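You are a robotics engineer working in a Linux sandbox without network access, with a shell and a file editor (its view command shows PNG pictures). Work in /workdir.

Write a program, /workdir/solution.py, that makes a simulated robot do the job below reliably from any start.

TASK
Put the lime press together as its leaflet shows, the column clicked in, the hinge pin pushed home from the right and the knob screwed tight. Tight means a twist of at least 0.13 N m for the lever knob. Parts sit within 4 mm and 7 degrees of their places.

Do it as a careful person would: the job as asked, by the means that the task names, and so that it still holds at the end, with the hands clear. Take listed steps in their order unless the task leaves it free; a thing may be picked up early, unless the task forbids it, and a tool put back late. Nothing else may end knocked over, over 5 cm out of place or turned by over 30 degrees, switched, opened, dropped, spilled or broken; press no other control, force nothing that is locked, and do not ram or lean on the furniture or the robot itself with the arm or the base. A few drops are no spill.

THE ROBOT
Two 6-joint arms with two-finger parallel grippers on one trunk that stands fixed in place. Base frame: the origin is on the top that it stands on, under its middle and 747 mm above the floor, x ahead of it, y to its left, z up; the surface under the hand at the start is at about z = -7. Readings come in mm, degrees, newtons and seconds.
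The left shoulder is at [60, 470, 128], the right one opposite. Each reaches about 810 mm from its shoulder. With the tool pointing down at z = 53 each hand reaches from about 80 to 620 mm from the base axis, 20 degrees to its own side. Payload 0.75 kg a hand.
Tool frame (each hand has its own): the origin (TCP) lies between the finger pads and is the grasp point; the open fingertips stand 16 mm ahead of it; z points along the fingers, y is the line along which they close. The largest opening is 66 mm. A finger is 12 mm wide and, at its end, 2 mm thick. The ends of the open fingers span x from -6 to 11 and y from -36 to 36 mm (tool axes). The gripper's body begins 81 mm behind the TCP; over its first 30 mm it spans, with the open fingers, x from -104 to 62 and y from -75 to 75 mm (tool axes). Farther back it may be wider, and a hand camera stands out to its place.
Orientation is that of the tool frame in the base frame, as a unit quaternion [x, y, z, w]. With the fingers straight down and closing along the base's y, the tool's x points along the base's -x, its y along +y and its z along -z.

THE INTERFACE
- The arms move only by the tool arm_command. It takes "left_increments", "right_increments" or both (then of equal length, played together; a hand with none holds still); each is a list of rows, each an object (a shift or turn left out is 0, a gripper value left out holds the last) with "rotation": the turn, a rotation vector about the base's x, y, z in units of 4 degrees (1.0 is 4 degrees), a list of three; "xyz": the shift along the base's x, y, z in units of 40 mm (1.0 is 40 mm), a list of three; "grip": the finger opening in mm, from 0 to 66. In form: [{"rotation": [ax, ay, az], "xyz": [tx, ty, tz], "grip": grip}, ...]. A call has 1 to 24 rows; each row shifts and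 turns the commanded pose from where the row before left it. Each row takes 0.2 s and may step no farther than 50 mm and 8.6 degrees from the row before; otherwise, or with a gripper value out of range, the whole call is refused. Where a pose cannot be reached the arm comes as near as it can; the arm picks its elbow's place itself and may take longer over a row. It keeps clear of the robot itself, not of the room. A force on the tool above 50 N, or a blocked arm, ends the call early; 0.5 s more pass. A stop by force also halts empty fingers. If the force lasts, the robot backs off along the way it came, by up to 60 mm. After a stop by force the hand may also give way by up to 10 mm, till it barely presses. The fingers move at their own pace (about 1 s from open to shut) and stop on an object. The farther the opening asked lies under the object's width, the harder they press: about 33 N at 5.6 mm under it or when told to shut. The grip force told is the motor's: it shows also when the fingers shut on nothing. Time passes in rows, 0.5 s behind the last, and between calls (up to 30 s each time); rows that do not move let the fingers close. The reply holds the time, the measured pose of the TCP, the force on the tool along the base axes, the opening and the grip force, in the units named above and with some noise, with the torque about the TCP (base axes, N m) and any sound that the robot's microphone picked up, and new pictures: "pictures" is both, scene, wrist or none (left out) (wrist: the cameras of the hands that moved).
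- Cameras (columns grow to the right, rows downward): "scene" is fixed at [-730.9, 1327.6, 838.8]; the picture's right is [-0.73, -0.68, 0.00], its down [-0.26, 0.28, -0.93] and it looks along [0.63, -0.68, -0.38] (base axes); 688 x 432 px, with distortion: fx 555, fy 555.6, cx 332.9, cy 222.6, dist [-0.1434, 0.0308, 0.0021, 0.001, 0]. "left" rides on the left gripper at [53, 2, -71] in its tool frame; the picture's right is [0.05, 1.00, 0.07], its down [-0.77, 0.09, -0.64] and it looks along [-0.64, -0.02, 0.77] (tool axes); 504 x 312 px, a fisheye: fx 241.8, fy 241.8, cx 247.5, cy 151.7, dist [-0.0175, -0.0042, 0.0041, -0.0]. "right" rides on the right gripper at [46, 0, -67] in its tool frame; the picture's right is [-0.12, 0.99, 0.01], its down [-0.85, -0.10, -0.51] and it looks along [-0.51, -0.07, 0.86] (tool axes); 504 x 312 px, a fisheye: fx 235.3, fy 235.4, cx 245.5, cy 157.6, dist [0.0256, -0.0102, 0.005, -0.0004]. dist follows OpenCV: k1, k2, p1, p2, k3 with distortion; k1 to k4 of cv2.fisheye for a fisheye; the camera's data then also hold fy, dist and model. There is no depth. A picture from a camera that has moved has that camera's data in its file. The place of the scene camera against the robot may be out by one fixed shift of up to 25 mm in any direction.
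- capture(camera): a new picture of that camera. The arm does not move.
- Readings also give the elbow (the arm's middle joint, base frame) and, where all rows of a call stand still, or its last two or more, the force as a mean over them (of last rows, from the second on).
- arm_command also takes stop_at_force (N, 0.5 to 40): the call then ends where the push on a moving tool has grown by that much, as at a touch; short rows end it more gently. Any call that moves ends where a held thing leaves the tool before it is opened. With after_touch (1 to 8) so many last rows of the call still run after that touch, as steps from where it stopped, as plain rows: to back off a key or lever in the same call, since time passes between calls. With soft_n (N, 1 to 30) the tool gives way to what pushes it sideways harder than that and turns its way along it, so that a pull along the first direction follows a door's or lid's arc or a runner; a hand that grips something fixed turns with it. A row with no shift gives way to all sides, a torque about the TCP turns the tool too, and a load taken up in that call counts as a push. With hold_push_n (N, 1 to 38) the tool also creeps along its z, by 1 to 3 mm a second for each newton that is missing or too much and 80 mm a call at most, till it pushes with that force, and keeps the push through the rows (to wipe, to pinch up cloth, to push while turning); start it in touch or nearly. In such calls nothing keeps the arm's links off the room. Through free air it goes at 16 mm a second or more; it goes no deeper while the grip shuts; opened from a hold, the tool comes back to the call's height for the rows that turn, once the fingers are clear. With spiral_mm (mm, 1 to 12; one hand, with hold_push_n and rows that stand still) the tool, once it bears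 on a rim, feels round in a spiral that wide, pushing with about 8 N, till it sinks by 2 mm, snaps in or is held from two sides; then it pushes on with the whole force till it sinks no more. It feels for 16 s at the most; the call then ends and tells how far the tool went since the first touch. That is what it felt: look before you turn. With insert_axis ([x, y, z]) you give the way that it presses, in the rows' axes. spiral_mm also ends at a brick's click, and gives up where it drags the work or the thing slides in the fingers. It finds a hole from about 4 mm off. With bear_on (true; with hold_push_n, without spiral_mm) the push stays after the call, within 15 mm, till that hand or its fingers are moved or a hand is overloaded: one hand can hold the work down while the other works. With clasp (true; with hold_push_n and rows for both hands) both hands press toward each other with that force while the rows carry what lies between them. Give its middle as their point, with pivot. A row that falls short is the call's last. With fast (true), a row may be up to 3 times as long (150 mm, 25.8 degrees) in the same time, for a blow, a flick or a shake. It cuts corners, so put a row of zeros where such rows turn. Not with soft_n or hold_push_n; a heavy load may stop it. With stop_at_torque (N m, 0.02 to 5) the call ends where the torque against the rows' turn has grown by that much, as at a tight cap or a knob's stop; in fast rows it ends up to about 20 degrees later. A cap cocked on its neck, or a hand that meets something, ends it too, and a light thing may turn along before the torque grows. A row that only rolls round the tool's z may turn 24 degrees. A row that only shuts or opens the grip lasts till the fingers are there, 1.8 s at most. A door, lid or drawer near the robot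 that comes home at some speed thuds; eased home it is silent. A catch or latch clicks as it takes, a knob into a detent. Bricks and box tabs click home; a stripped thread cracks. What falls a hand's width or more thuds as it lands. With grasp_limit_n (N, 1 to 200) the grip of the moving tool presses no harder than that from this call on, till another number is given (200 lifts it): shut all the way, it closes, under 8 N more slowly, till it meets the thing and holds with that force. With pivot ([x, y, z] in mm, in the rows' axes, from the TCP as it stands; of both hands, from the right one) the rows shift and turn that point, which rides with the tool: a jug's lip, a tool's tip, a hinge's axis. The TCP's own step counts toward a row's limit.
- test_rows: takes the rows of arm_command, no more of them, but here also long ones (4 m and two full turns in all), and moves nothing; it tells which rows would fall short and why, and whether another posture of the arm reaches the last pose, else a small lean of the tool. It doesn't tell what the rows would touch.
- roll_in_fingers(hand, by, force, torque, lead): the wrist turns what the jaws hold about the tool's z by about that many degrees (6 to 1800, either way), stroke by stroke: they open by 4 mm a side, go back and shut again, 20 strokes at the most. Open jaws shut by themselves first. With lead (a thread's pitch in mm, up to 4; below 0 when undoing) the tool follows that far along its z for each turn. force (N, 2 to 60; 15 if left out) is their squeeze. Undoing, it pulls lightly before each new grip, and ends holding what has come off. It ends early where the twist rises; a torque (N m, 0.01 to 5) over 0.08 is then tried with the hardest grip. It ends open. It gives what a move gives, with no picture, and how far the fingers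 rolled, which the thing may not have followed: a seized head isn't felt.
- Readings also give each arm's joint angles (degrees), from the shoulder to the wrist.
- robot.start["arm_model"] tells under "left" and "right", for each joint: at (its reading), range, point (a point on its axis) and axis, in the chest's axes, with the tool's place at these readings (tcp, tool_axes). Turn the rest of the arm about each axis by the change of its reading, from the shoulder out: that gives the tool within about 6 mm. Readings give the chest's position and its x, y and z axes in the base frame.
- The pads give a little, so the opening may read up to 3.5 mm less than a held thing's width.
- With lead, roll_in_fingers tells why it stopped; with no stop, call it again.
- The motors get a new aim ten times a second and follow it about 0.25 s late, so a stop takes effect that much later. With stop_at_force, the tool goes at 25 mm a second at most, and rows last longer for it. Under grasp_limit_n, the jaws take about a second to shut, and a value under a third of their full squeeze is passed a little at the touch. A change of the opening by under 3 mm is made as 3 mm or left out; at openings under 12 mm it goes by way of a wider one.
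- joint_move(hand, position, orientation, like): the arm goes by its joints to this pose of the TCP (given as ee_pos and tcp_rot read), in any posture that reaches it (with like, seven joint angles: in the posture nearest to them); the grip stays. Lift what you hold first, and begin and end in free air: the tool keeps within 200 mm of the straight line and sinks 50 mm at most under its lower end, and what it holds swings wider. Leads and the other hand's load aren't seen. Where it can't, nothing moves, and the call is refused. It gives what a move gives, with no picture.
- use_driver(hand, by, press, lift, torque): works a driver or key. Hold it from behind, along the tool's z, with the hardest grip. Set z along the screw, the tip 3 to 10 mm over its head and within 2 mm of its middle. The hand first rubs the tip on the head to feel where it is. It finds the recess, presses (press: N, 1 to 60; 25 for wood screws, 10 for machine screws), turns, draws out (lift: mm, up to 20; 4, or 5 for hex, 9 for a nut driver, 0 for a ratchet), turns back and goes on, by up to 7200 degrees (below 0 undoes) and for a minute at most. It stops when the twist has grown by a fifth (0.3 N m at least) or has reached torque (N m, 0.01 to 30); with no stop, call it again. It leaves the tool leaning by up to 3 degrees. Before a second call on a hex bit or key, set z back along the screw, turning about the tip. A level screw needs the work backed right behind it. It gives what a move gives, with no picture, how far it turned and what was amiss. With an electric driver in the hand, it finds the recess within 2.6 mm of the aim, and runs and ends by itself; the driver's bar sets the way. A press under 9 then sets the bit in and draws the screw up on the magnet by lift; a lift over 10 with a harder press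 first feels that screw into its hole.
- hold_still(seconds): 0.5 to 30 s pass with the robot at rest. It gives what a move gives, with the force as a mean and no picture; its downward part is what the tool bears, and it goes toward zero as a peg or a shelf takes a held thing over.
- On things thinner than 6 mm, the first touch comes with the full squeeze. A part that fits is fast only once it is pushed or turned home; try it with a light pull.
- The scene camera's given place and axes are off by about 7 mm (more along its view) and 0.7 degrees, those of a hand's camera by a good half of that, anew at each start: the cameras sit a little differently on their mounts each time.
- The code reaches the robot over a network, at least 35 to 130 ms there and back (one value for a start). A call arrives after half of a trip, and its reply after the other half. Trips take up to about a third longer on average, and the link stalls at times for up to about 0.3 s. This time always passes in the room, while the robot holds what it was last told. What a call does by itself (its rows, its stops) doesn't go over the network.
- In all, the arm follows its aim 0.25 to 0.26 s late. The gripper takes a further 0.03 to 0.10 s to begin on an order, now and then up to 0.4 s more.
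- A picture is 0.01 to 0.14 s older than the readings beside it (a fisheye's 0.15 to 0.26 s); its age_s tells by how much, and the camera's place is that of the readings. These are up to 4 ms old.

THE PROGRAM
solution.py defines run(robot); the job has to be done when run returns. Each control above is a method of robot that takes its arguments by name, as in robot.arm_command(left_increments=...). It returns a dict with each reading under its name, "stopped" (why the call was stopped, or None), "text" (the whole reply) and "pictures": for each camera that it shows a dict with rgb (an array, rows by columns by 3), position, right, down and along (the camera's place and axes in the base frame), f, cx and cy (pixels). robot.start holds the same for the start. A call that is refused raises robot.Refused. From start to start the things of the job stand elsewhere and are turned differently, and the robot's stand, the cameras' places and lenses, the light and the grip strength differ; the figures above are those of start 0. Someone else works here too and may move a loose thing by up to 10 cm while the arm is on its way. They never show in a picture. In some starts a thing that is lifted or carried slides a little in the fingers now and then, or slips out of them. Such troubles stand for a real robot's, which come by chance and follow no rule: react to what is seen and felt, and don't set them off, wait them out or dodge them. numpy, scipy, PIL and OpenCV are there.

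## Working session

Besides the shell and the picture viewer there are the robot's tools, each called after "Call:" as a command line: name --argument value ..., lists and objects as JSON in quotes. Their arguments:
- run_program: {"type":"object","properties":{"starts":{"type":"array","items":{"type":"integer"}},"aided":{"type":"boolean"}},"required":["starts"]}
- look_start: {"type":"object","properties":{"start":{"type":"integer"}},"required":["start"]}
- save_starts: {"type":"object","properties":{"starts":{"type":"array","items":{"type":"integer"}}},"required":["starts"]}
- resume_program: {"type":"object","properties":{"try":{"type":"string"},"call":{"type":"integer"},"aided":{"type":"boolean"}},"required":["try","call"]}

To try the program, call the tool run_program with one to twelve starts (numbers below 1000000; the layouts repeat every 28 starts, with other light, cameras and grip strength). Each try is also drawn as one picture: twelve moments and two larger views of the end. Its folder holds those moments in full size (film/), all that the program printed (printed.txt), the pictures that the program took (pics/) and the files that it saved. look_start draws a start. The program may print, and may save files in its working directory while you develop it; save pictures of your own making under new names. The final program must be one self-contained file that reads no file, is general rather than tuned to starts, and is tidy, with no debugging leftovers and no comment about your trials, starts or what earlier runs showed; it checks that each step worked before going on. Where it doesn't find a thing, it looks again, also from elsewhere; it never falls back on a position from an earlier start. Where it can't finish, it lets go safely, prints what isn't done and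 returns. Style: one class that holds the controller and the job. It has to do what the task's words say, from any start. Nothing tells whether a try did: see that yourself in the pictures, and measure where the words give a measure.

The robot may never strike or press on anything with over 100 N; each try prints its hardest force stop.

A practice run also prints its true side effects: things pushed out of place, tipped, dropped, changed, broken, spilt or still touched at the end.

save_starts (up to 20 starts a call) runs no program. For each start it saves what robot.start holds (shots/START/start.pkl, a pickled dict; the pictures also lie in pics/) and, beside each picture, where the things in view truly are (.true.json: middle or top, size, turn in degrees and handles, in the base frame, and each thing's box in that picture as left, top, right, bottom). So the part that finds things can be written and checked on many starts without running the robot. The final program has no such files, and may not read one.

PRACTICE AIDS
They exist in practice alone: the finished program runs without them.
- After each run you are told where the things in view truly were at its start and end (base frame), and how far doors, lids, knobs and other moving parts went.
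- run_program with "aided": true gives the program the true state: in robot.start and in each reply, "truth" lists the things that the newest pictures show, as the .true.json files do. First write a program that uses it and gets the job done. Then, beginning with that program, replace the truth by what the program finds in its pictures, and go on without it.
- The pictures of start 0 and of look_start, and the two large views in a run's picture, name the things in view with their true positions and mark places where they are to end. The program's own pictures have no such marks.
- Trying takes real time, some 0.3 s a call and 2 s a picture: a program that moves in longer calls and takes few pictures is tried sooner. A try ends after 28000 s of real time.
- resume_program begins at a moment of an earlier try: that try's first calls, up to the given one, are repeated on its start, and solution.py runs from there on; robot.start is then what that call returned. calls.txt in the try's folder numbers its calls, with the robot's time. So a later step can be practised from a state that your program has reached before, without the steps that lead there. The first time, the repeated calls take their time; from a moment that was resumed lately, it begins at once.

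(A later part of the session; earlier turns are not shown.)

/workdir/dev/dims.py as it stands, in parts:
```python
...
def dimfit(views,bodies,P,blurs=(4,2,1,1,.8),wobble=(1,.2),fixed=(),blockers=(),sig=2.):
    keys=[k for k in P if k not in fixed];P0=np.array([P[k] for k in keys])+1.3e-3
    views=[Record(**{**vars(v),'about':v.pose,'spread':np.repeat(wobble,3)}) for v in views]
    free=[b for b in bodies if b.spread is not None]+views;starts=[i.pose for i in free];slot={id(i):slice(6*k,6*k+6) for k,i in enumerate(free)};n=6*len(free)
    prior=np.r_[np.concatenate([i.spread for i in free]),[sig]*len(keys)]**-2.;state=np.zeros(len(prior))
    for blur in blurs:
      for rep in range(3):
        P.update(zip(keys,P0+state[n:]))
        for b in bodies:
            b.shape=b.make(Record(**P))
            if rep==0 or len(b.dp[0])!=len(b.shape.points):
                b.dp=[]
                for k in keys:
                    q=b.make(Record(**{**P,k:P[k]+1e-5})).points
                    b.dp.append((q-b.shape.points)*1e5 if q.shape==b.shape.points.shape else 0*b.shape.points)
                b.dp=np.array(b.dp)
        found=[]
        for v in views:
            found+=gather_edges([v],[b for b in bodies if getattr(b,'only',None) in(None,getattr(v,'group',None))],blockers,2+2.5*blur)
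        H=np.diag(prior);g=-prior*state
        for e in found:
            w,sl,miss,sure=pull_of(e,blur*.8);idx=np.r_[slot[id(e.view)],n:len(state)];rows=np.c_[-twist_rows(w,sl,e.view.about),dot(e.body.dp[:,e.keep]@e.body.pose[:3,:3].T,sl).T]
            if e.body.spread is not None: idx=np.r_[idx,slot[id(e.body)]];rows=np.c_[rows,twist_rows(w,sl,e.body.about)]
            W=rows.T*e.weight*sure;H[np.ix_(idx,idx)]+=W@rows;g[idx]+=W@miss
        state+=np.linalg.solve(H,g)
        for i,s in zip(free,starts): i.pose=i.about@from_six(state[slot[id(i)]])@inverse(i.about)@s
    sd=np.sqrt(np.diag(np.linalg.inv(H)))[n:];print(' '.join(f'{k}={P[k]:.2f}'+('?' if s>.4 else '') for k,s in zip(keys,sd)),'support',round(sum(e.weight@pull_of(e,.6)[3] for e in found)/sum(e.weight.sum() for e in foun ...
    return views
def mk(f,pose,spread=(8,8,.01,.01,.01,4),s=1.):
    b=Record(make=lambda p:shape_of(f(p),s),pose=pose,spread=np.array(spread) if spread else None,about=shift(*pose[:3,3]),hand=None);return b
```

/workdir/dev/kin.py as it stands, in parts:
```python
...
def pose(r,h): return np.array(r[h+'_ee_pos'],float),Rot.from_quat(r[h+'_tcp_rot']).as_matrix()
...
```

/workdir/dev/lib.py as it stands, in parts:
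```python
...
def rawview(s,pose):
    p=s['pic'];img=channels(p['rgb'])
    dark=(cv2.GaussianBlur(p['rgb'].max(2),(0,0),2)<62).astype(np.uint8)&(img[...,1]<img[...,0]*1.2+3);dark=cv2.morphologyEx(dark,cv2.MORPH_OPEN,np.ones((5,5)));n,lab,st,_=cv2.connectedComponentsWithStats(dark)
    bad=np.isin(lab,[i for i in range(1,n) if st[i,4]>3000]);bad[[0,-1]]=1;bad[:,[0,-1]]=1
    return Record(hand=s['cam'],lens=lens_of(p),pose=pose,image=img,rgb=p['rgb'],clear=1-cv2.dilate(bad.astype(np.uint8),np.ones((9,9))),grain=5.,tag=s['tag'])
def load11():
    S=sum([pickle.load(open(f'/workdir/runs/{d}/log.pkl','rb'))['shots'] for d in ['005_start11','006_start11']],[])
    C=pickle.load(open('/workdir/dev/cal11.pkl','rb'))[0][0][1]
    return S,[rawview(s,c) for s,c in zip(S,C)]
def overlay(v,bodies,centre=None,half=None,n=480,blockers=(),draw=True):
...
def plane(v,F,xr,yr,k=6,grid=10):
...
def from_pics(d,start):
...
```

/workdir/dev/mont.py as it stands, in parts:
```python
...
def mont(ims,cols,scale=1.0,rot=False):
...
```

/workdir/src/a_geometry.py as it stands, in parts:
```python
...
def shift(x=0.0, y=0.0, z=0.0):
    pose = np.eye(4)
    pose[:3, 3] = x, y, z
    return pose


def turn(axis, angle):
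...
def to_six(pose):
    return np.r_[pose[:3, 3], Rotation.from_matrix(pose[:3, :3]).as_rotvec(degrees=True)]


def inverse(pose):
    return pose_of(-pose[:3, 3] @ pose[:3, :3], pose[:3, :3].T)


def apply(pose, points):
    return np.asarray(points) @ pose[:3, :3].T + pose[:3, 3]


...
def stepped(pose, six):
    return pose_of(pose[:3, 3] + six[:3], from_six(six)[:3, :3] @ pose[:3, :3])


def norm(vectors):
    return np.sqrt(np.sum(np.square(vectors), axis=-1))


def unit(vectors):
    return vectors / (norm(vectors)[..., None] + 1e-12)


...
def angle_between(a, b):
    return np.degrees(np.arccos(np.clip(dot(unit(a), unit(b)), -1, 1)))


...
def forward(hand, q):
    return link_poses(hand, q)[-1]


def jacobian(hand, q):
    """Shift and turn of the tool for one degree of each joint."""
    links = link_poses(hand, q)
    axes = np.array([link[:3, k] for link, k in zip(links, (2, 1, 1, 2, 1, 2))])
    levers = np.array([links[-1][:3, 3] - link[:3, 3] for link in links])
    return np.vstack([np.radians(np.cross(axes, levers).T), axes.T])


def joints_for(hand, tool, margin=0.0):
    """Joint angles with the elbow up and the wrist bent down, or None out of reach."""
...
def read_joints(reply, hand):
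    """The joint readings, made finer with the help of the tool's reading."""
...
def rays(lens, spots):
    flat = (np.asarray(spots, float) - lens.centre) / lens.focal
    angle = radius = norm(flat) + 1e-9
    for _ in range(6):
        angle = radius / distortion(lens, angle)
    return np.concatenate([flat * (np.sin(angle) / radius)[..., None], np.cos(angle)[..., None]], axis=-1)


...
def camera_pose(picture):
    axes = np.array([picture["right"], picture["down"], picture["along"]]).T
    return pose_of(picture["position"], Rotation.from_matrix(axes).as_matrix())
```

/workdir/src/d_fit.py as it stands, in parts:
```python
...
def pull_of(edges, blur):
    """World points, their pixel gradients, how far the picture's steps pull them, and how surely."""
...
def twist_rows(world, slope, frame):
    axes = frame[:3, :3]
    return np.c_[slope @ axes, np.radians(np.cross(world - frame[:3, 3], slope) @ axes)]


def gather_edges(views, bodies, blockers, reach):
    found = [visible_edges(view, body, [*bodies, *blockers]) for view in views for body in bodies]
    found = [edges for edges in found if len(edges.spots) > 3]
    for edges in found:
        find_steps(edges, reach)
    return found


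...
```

View /tmp/a.png

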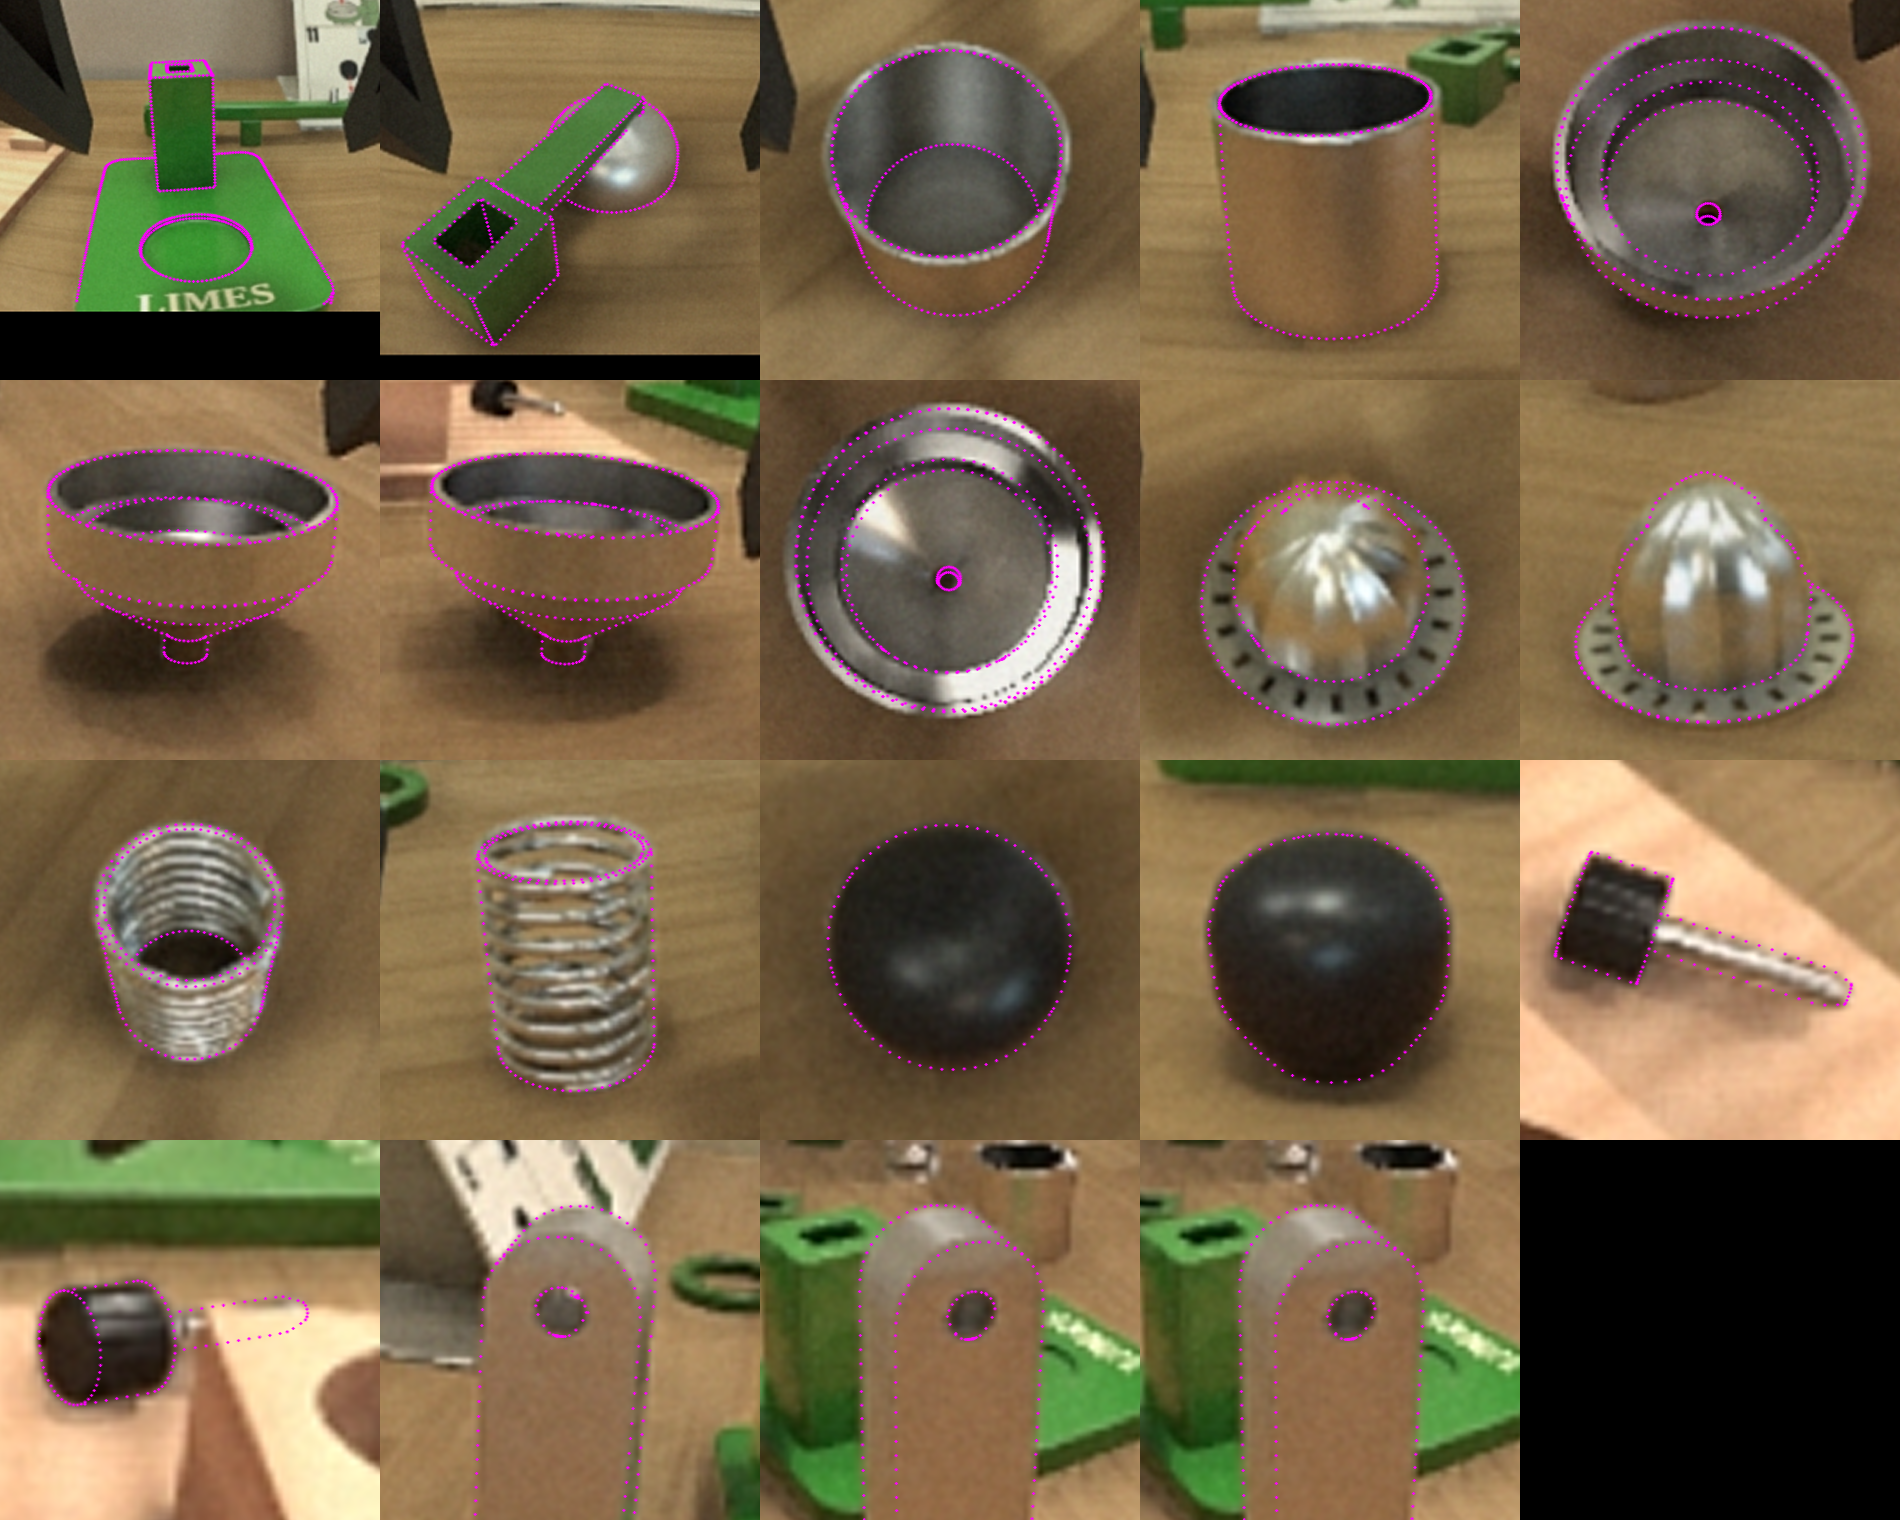

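```bash
cd /workdir; cat > src/b_solids.py <<'E'

# ---------------------------------------------------------------- solids and their edges

# How a face differs from its surroundings in red, green, blue and greenness.
PLAIN, GREEN, DARK, BRIGHT = (0, 0, 0, 0), (0, 0, 0, 1), (-0.58, -0.58, -0.58, 0), (0.1, 0.45, 0.8, 0.35)
# Points along a solid's edges, with the normals and tones of the faces on their two sides.
MARK = np.dtype([("point", float, 3), ("along", float, 3), ("normals", float, (2, 3)), ("tones", float, (2, 4)),
                 ("length", float), ("bevel", float), ("trust", float)])


def loft(rings, bevel=0.0, trust=1.0, tone=PLAIN):
    """A solid through anticlockwise rings of points that go up on its outside.

    Bevel and trust may be given for each ring, the tone for each band between two rings.
    """
    a = np.array(rings, float)
    b = np.roll(a, -1, axis=1)
    normal = unit(np.cross(b[1:] - a[:-1], a[1:] - b[:-1]))
    faces = np.concatenate([np.stack(corners, axis=2).reshape(-1, 3, 3)
                            for corners in ((a[:-1], b[:-1], b[1:]), (a[:-1], b[1:], a[1:]))])
    faces = faces[norm(np.cross(faces[:, 1] - faces[:, 0], faces[:, 2] - faces[:, 0])) > 1e-6]
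    tone = np.broadcast_to(tone, (len(a) - 1, 4))
    bevel, trust = np.broadcast_to(bevel, len(a)), np.broadcast_to(trust, len(a))
    closed, marks = np.allclose(a[0], a[-1]), []
    for i, j in np.ndindex(normal.shape[:2]):
        edges = [(a[i + 1, j], (normal[i, j - 1], normal[i, j]), tone[[i, i]], max(trust[i:i + 2]))]
        if i or closed:
            edges.append((b[i, j], (normal[i, j], normal[i - 1, j]), tone[[i, i - 1]], trust[i]))
        for end, normals, tones, worth in edges:
            span = end - a[i, j]
            length = norm(span)
            if worth and length > 1e-6 and normals[0] @ normals[1] < 0.9999:
                count = int(np.ceil(length / 2.2))
                marks += [(a[i, j] + span * (k + 0.5) / count, span / length, normals, tones, length / count,
                           bevel[i], worth) for k in range(count)]
    return Record(faces=faces, marks=np.array(marks, MARK))


def outline(x0, x1, y0, y1, z, radius=(0, 0, 0, 0)):
    """A rectangle with these corner radii."""
    points = []
    for k, (x, y, r) in enumerate(zip((x1, x0, x0, x1), (y1, y1, y0, y0), radius)):
        cx, cy = x - r * (1 if k in (0, 3) else -1), y - r * (1 if k < 2 else -1)
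        for angle in np.radians(90 * k + np.linspace(0, 90, 7 if r else 1)):
            points.append((cx + r * np.cos(angle), cy + r * np.sin(angle), z))
    return np.array(points)


def capped(rings, **style):
    return loft([0 * rings[0] + rings[0].mean(axis=0), *rings, 0 * rings[0] + rings[-1].mean(axis=0)], **style)


def block(x0, x1, y0, y1, z0, z1, **style):
    return capped([outline(x0, x1, y0, y1, z) for z in (z0, z1)], **style)


def sleeve(outer, inner, z0, z1):
    """A green rectangular tube, given by its outer and inner half sizes."""
    rings = [outline(-x, x, -y, y, z) for (x, y), z in
             ((outer, z0), (outer, z1), (inner, z1), (inner, z0), (outer, z0))]
    return loft(rings, bevel=(1.2, 1.2, 0, 0, 1.2), trust=(1, 1, 1.5, 0, 1), tone=(GREEN, GREEN, DARK, GREEN))


def pierced(rim, z1, hole, floor=None, bevel=0.0, tone=PLAIN, hole_trust=1.0):
    """A plate from the outline rim up to z1 with a round hole (x, y, radius), which may have a floor."""
    middle, ahead = np.array(hole[:2]), np.roll(rim, -1, axis=0)
    steps = np.maximum(1, np.round(angle_between(rim[:, :2] - middle, ahead[:, :2] - middle) / 10))
    z0 = rim[0, 2]
    rim = np.concatenate([np.linspace(a[:2], b[:2], int(n), endpoint=False) for a, b, n in zip(rim, ahead, steps)])
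    bore = middle + hole[2] * unit(rim - middle)
    rings = [(rim, z0, bevel, 1), (rim, z1, bevel, 1), (bore, z1, 0, hole_trust)]
    if floor is None:
        rings += [(bore, z0, 0, hole_trust), rings[0]]
    else:
        rings = [(0 * bore + middle, z0, 0, 0), *rings, (bore, floor, 0, 0), (0 * bore + middle, floor, 0, 0)]
    return loft([np.c_[flat, np.full(len(flat), z)] for flat, z, _, _ in rings], [ring[2] for ring in rings],
                [ring[3] for ring in rings], tone)


def lathe(profile, sides=32, **style):
    """A solid of revolution through (radius, z) pairs."""
    angle = np.linspace(0, 2 * np.pi, sides, endpoint=False)
    return loft([np.c_[r * np.cos(angle), r * np.sin(angle), np.full(sides, z)] for r, z in profile], **style)


def moved(pose, solid):
    marks = solid.marks.copy()
    marks["point"] = apply(pose, marks["point"])
    for field in ("along", "normals"):
        marks[field] = marks[field] @ pose[:3, :3].T
    return Record(faces=apply(pose, solid.faces), marks=marks)


def shape_of(solids, scale=1.0):
    marks = np.concatenate([solid.marks for solid in solids])
    marks["point"] *= scale
    faces = np.concatenate([solid.faces for solid in solids]) * scale
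    low, high = faces.min(axis=(0, 1)), faces.max(axis=(0, 1))
    return Record(faces=faces, marks=marks, low=low, high=high, middle=(low + high) / 2,
                  radius=norm(high - low) / 2)


def hidden(faces, eye, points):
    """Which points lie behind the faces, seen from the eye."""
    a, b, c = (faces - eye).transpose(1, 0, 2)
    volume = dot(np.cross(a, b), c)
    front = volume < -1e-6
    a, b, c, sight = a[front], b[front], c[front], (points - eye).astype(np.float32)
    u, v, w = (sight @ (np.cross(p, q) / volume[front, None]).T.astype(np.float32)
               for p, q in ((b, c), (c, a), (a, b)))
    return ((u >= 0) & (v >= 0) & (w >= 0) & (u + v + w > 1.002)).any(axis=1)


def contours(shape, eye):
    """The outlines and creases that show from the eye: points, normals, weights and the tones inside them."""
    marks = shape.marks
    facing = dot(marks["normals"], (eye - marks["point"])[:, None]) > 0
    fold = dot(marks["normals"][:, 0], marks["normals"][:, 1])
    keep = np.flatnonzero((facing[:, 0] != facing[:, 1]) | ((fold < 0.75) & facing[:, 0]))
    lifted = marks["point"][keep] + 0.25 * unit(marks["normals"][keep].sum(axis=1))
    keep = keep[~hidden(shape.faces, eye, lifted)]
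    marks, facing, fold = marks[keep], facing[keep], fold[keep, None]
    sight, out = unit(eye - marks["point"]), unit(marks["normals"].sum(axis=1))
    rim = facing[:, :1] != facing[:, 1:]
    across = np.cross(marks["along"], sight)
    normal = unit(np.where(fold < 0.75, across, out - sight * dot(out, sight)[:, None]))
    normal *= np.where(rim & (dot(normal, out)[:, None] < 0), -1, 1)
    rounding = np.where(rim, normal, out) - out / np.sqrt(np.maximum(0.5 + fold / 2, 0.1))
    weight = marks["length"] * np.abs(dot(across, normal)) * marks["trust"] * np.where(rim[:, 0], 1.0, 0.5)
    front = np.where(facing[:, :1], marks["tones"][:, 0], marks["tones"][:, 1])
    back = marks["tones"].sum(axis=1) - front
    tone = np.where((back == DARK).all(axis=1)[:, None], -back, np.where(rim, front, front - back))
    tone = np.where((front == DARK).all(axis=1)[:, None], np.where(rim, front, front - back), tone)
    return marks["point"] + marks["bevel"][:, None] * rounding, normal, weight, unit(tone), keep

E
cat > src/e_calibrate.py <<'E'

# ---------------------------------------------------------------- calibration

# For each arm: the offsets of its six joints, then the shift and turn of its camera on the mount.
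ERROR_SPREAD = np.array([1.2, 1.2, 1.2, 2.5, 2.5, 2.5, 4.5, 4.5, 4.5, 0.4, 0.4, 0.4])
ERROR_SLOT = {"left": slice(0, 12), "right": slice(12, 24)}


def place_view(view, errors):
    """Sets the poses of a view's tool and camera from its readings."""
    own = errors[ERROR_SLOT[view.hand]]
    view.tool = forward(view.hand, view.joints + own[:6])
    view.pose = view.tool @ stepped(view.mount, own[6:])


def error_effects(view, errors, size):
    """How the errors shift and turn the camera in the world, and against its own tool."""
    own = errors[ERROR_SLOT[view.hand]]
    joints = jacobian(view.hand, view.joints + own[:6])
    joints[:3] += np.radians(np.cross(joints[3:].T, view.pose[:3, 3] - view.tool[:3, 3]).T)
    mount = np.kron(np.eye(2), view.tool[:3, :3])
    effects = np.zeros((2, 6, size))
    effects[0, :, ERROR_SLOT[view.hand]] = np.c_[joints, mount]
    effects[1, :, ERROR_SLOT[view.hand]] = np.c_[0 * joints, mount]
    return effects


def features_of(view):
    grey = cv2.cvtColor(view.rgb, cv2.COLOR_RGB2GRAY)
    finder = cv2.SIFT_create(1500, contrastThreshold=0.008, edgeThreshold=12, enable_precise_upscale=True)
    found, marks = finder.detectAndCompute(grey, cv2.erode(view.clear, np.ones((7, 7))))
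    if len(found) < 10:
        return None
    return rays(view.lens, [spot.pt for spot in found]), np.sqrt(marks / marks.sum(axis=1, keepdims=True))


def link_views(views):
    """Pairs of views with the rays, in their cameras' frames, to the spots that both show."""
    features, links = [features_of(view) for view in views], []
    for (a, one), (b, two) in itertools.combinations(zip(views, features), 2):
        if one is None or two is None:
            continue
        gap = 2 - 2 * one[1] @ two[1].T
        best, runners = gap.argmin(axis=1), np.partition(gap, 1, axis=1)
        mutual = gap.argmin(axis=0)[best] == np.arange(len(best))
        good = np.flatnonzero((runners[:, 0] < 0.66 * runners[:, 1]) & mutual)
        link = Record(a=a, b=b, one=one[0][good], two=two[0][best[good]])
        likely = np.abs(link_misses(link)[0]) < 50
        link.one, link.two = link.one[likely], link.two[likely]
        if len(link.one) >= 15:
            flat = [ray[:, :2] / ray[:, 2:] for ray in (link.one, link.two)]
            agree = cv2.findEssentialMat(*flat, np.eye(3), cv2.RANSAC, 0.999, 0.005)[1]
            if agree is not None and agree.sum() >= 14:
                link.one, link.two = link.one[agree[:, 0] > 0], link.two[agree[:, 0] > 0]
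                links.append(link)
    return links


def link_misses(link):
    """By how many pixels the paired rays miss each other, and how that changes as each camera moves."""
    u, v = link.one @ link.a.pose[:3, :3].T, link.two @ link.b.pose[:3, :3].T
    base = link.b.pose[:3, 3] - link.a.pose[:3, 3]
    size = link.a.lens.focal[0] / (np.hypot(norm(np.cross(base, u)), norm(np.cross(base, v))) + 1e-6)
    miss = np.cross(u, v) @ base * size
    growth = 2 * base - u * (u @ base)[:, None] - v * (v @ base)[:, None]
    slide = np.cross(u, v) * size[:, None] - growth * (miss * (size / link.a.lens.focal[0]) ** 2)[:, None]
    swing_a = np.radians(np.cross(u, np.cross(v, base))) * size[:, None]
    swing_b = np.radians(np.cross(v, np.cross(base, u))) * size[:, None]
    return miss, np.c_[-slide, swing_a], np.c_[slide, swing_b]


def link_points(link):
    """Where the paired rays meet, as far as they do so at a fair angle."""
    u, v = link.one @ link.a.pose[:3, :3].T, link.two @ link.b.pose[:3, :3].T
    base, normal = link.b.pose[:3, 3] - link.a.pose[:3, 3], np.cross(u, v)
    far = dot(np.cross(base, v), normal) / (dot(normal, normal) + 1e-12)
    good = (far > 50) & (norm(normal) > 0.15) & (np.abs(link_misses(link)[0]) < 0.8)
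    return link.a.pose[:3, 3] + u[good] * far[good, None]


def calibrate(errors, views, links, own_sights, bodies=(), blurs=(1, 1)):
    """Fits the arms' errors to the linked views, the fingers in own_sights and the bodies on the table.

    Returns the errors, and by how much the table has to rise and the bodies to grow.
    """
    size = 26 + 3 * len(bodies)
    prior = np.r_[ERROR_SPREAD, ERROR_SPREAD, 10, 3, np.full(size - 26, 20)] ** -2.0
    state, starts = np.r_[errors, np.zeros(size - 24)], [body.pose for body in bodies]
    slot = {id(body): [26 + 3 * k, 27 + 3 * k, 24, 28 + 3 * k] for k, body in enumerate(bodies)}
    everything = [*views, *own_sights]

    def update():
        for view in everything:
            place_view(view, state)
        for sight in own_sights:
            sight.fingers.pose = sight.tool
        for body, start in zip(bodies, starts):
            x, y, z, spin = state[slot[id(body)]]
            body.pose = stepped(start, np.array([x, y, z, 0, 0, spin]))

    update()
    for blur in blurs:
        found = gather_edges(views, bodies, (), 2 + 2.5 * blur)
        for sight in own_sights:
            found += gather_edges([sight], [sight.fingers], (), 2 + 2.5 * blur)
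        unscaled = [edges.local for edges in found]
        for softness in blur * np.array([1, 0.9, 0.75, 0.6]):
            effects = {id(view): error_effects(view, state, size) for view in everything}
            terms = []
            for link in links:
                miss, by_a, by_b = link_misses(link)
                weight = (1 + (miss / softness) ** 2) ** -2 / softness ** 2 / (1 + len(miss) / 60)
                terms.append((by_a @ effects[id(link.a)][0] + by_b @ effects[id(link.b)][0], -miss, weight))
            for edges, local in zip(found, unscaled):
                own = edges.body.hand is not None
                edges.local = local if own else local * (1 + state[25] / 100)
                world, slope, miss, sure = pull_of(edges, softness)
                rows = -twist_rows(world, slope, shift(*edges.view.pose[:3, 3])) @ effects[id(edges.view)][int(own)]
                if not own:
                    origin = edges.body.pose[:3, 3]
                    rows[:, slot[id(edges.body)]] = twist_rows(world, slope, shift(*origin))[:, [0, 1, 2, 5]]
                    rows[:, 25] = dot(world - origin, slope) / 100
                terms.append((rows, miss, edges.weight * sure / (0.7 + 0.7 * softness) ** 2))
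            normal = np.diag(prior) + sum((rows.T * weight) @ rows for rows, _, weight in terms)
            state += np.linalg.solve(normal, sum(rows.T @ (weight * miss) for rows, miss, weight in terms)
                                     - prior * state)
            update()
    return state[:24], state[24], 1 + state[25] / 100

E
cd dev; sed -i 's/b\.shape\.points/b.shape.marks["point"]/g; s/1e-5})).points/1e-5})).marks["point"]/' dims.py; cat > t2.py <<'E'
from dims import *
S=from_pics('../runs/007_start26',26);V=[rawview(s,camera_pose(s['pic'])) for s in S]
for v,s in zip(V,S): v.joints=s['q'];v.mount=s['mount']
st=pickle.load(open('../shots/26/start.pkl','rb'));V0=[]
for h in HANDS:
    v=rawview(dict(pic=st['pictures'][h],cam=h,tag=''),camera_pose(st['pictures'][h]));v.joints=read_joints(st,h);v.mount=inverse(forward(h,v.joints))@v.pose;V0.append(v)
t=time.time();links=link_views(V[:17]+V0);print(len(links),sum(len(l.one) for l in links),time.time()-t)
err,_,_=calibrate(np.zeros(24),V+V0,links,[],blurs=(16,8,4,2,1,1));print(err.reshape(2,12),time.time()-t)
P=np.vstack([link_points(l) for l in links]);print(np.percentile(P[:,2],[10,25,50]))
pickle.dump(V,open('v26.pkl','wb'))
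s=1.025;F=shift(331,-45,-8)@turn('z',21)@shift(-73*s);F[:3,:3]*=s
K=shift(263,55,-8)@turn('z',-178);K[:3,:3]*=s
a=[plane(V[i],F@turn('x',90)@shift(z=z),(-30,50),(-10,50),7) for i,z in((6,-11.5),(2,11.5))]+[plane(V[i],F@shift(z=36),(-30,50),(-30,30),7) for i in (5,)]
S,W=load11();K=shift(421,140,-2.3)@turn('z',180)
b=[plane(W[i],K@shift(z=z),(-120,120),(-85,85),3.5) for i,z in((82+90,10),(82+90,40))]
cv2.imwrite('/tmp/a.png',np.vstack([np.hstack(a),np.hstack(b)]))
E
python3 t2.py
```

```text
35 1007 10.473739624023438
[[-0.32  0.13  0.38  1.42 -2.36  0.21 -8.49  2.02  2.82  0.11 -0.48 -0.01]
 [ 0.16  0.3  -0.36 -0.22 -1.26 -2.55 -3.09  0.22  3.56 -0.09  0.15 -0.07]] 10.864306449890137
[-6.1   6.66 70.13]
```

View /tmp/a.png

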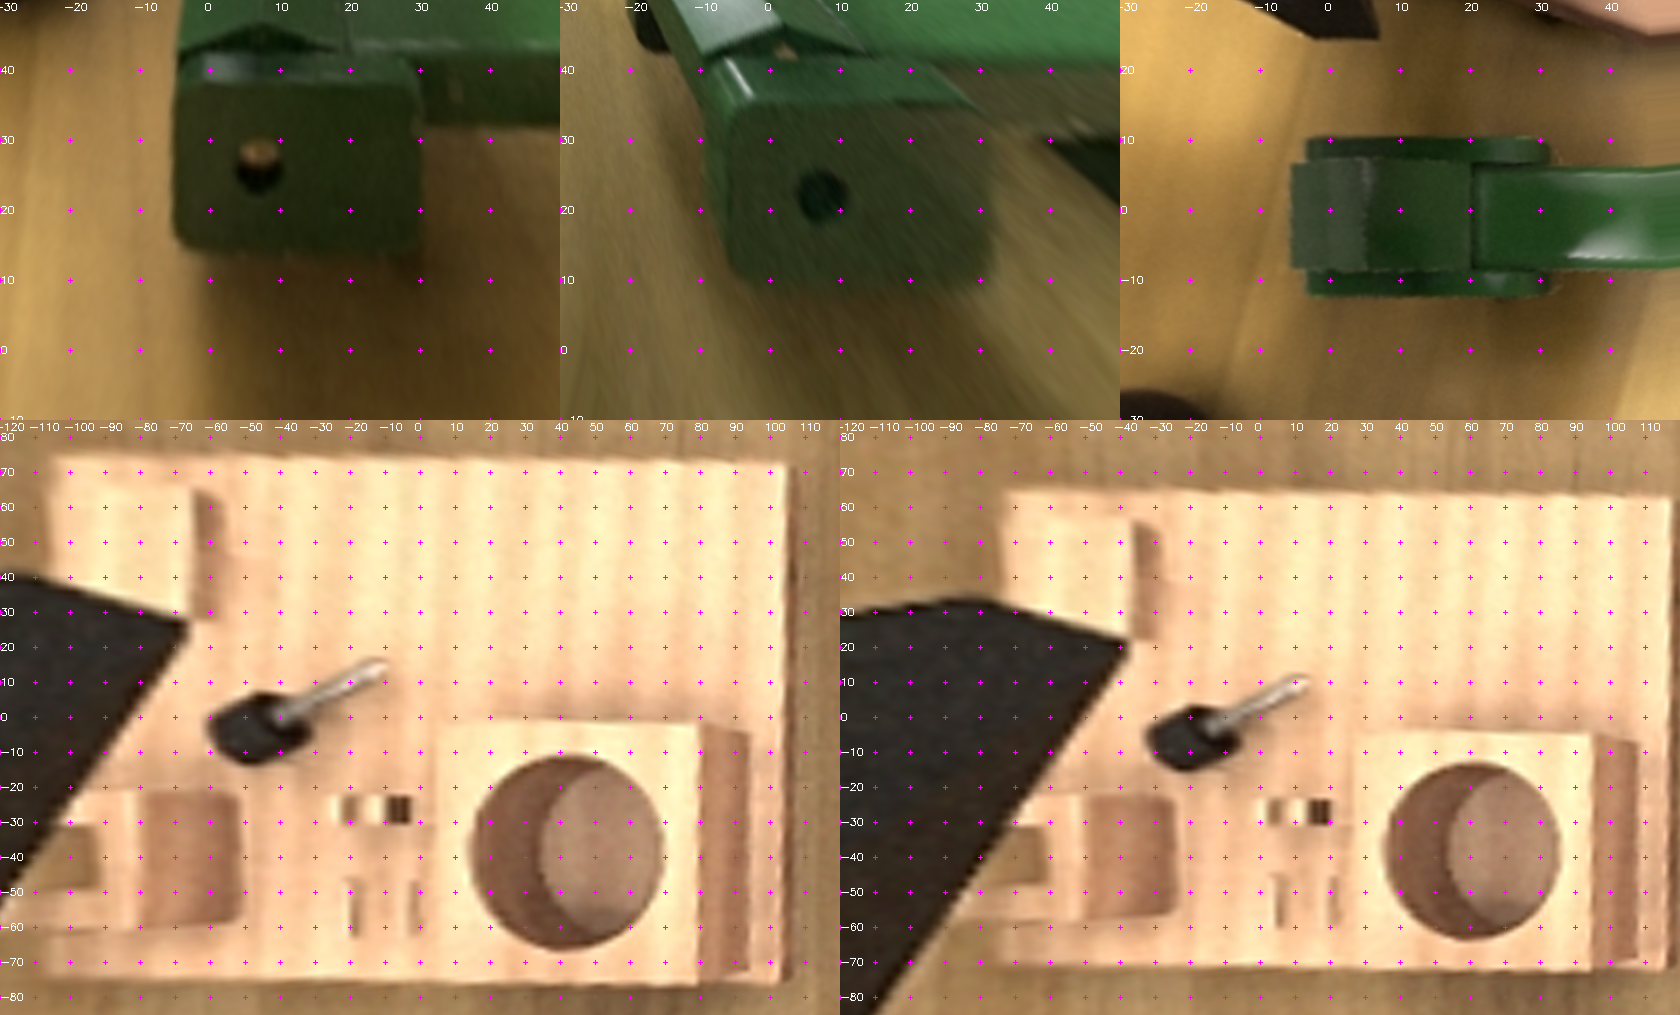

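```bash
cd /workdir/dev; cat > t3.py <<'E'
from dims import *
V=pickle.load(open('v26.pkl','rb'));G=dict(bevel=1.2,tone=GREEN);X=turn('x',90)
def lever(p):
    roof=lambda y:np.array([(p.rx0,28,y),(p.rx1,28,y),(p.rx1,p.rz1,y),(p.rm,p.rz,y),(p.rx0,p.rz0,y)])
    return [moved(X,pierced(outline(p.x0,p.x1,p.z0,p.z1,y0,[4]*4),y1,(0,p.hz,p.hr),tone=GREEN)) for y0,y1 in((-p.yo,-p.yi),(p.yi,p.yo))]+[moved(X,capped([roof(-p.yi),roof(p.yi)],tone=GREEN)),
      block(p.rx1,p.e,-p.w,p.w,p.b0,p.b1,**G),block(p.f0,p.f1,-p.fw,p.fw,0,p.b0,**G),moved(shift(p.sx),lathe([(0,p.b1),(p.sr,p.b1),(p.sr,p.sh),(0,p.sh)],16))]
P=dict(x0=-12,x1=23,z0=8,z1=33,yo=11.5,yi=7.6,hz=21,hr=3.3,rx0=-13,rx1=14,rz1=36,rm=-2,rz=40,rz0=35,e=158,w=7,b0=24,b1=36,f0=70,f1=86,fw=6,sx=149,sr=4,sh=49)
b=mk(lever,shift(331,-45,-8)@turn('z',21)@shift(-68),(8,8,3,.5,.5,4),1.025);vs=dimfit(V[:12],[b],P,blurs=(6,4,3,2,1,1,.8),wobble=(2,.3),sig=1.5);print(to_six(b.pose))
ims=[overlay(vs[i],[b],apply(b.pose,c),h,380) for i,c,h in[(2,(10,0,20),40),(4,(20,0,20),50),(6,(10,0,20),40),(7,(10,0,20),40),(11,(110,0,20),60)]]
S,W=load11()
def rack(p): return [block(-p.x,p.x,-p.y,p.y,0,p.t),pierced(outline(p.a0,p.a1,p.a2,p.a3,p.t),p.a4,(p.hx,p.hy,p.hr)),block(p.b0,p.b1,p.b2,p.b3,p.t,p.b4),block(p.c0,p.c1,p.c2,p.c3,p.t,p.c4),block(p.d0,p.d1,p.d2,p.d3,p.t,p.d4),moved(shift(p.kx,p.ky,p.t)@X,pierced(outline(-10,10,0,p.kh,-7,[9.9,9.9,0,0]),7,(0,156,3.2)))]
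P=dict(x=105,y=75,t=10,a0=27,a1=94,a2=-72,a3=-4,a4=40,hx=60,hy=-38,hr=25,b0=-90,b1=-50,b2=-58,b3=-22,b4=38,c0=-94,c1=-58,c2=27,c3=63,c4=18,d0=-19,d1=-2,d2=-30,d3=-23,d4=20,kx=-70,ky=-40,kh=166)
b=mk(rack,shift(421,140,-2.3)@turn('z',180),(8,8,2,.3,.3,4));vs=dimfit([v for v in W if v.tag=='g'][::2],[b],P,blurs=(3,2,1,1,.8),wobble=(.5,.1));print(to_six(b.pose))
ims+=[overlay(vs[i],[b],apply(b.pose,(0,0,30)),120,380) for i in (4,)]
tool=forward('right',joints_for('right',shift(300,-100,260)@DOWN)+[0,.3,-.3,0,-1.2,-2.5])
for v in V[17:]: v.rgb=(255*(v.rgb/255.)**.6).astype(np.uint8)
ims+=[plane(V[17],tool@turn('x',-90),(-115,75),(-25,165),2,20),plane(V[18],tool@turn('x',-90)@shift(z=35),(-48,47),(-25,70),4),plane(V[21],tool@turn('x',-90),(-95,95),(-25,165),2,20),plane(V[22],tool@turn('x',-90),(-10,85),(-25,70),4)]
cv2.imwrite('/tmp/a.png',mont(ims,5))
E
python3 t3.py
```

```text
x0=-12.22? x1=24.05? z0=11.60 z1=37.04 yo=11.42 yi=11.41 hz=20.69? hr=0.48? rx0=-12.22? rx1=13.77? rz1=37.21 rm=-2.05? rz=37.15 rz0=36.85 e=158.52? w=7.49 b0=24.99 b1=36.90 f0=67.79? f1=84.57? fw=7.21 sx=150.00? sr=0.07 sh=48.78? support 0.59
[267.1  -71.17  -8.36  -0.49   0.21  20.82]
x=104.46 y=74.64 t=0.82 a0=27.83 a1=95.42 a2=-71.32 a3=-3.35 a4=30.96 hx=61.61 hy=-37.36 hr=25.40 b0=-91.62 b1=-50.11 b2=-58.62 b3=-22.67 b4=30.28 c0=-96.97 c1=-55.96 c2=27.30 c3=62.57 c4=10.84 d0=-15.33? d1=-1.38 d2=-30.25? d3=-21.95 d4=9.53? kx=-70.58 ky=-40.59 kh=165.27 support 0.74
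[422.93 139.92   6.14  -0.28  -0.2  179.35]
```

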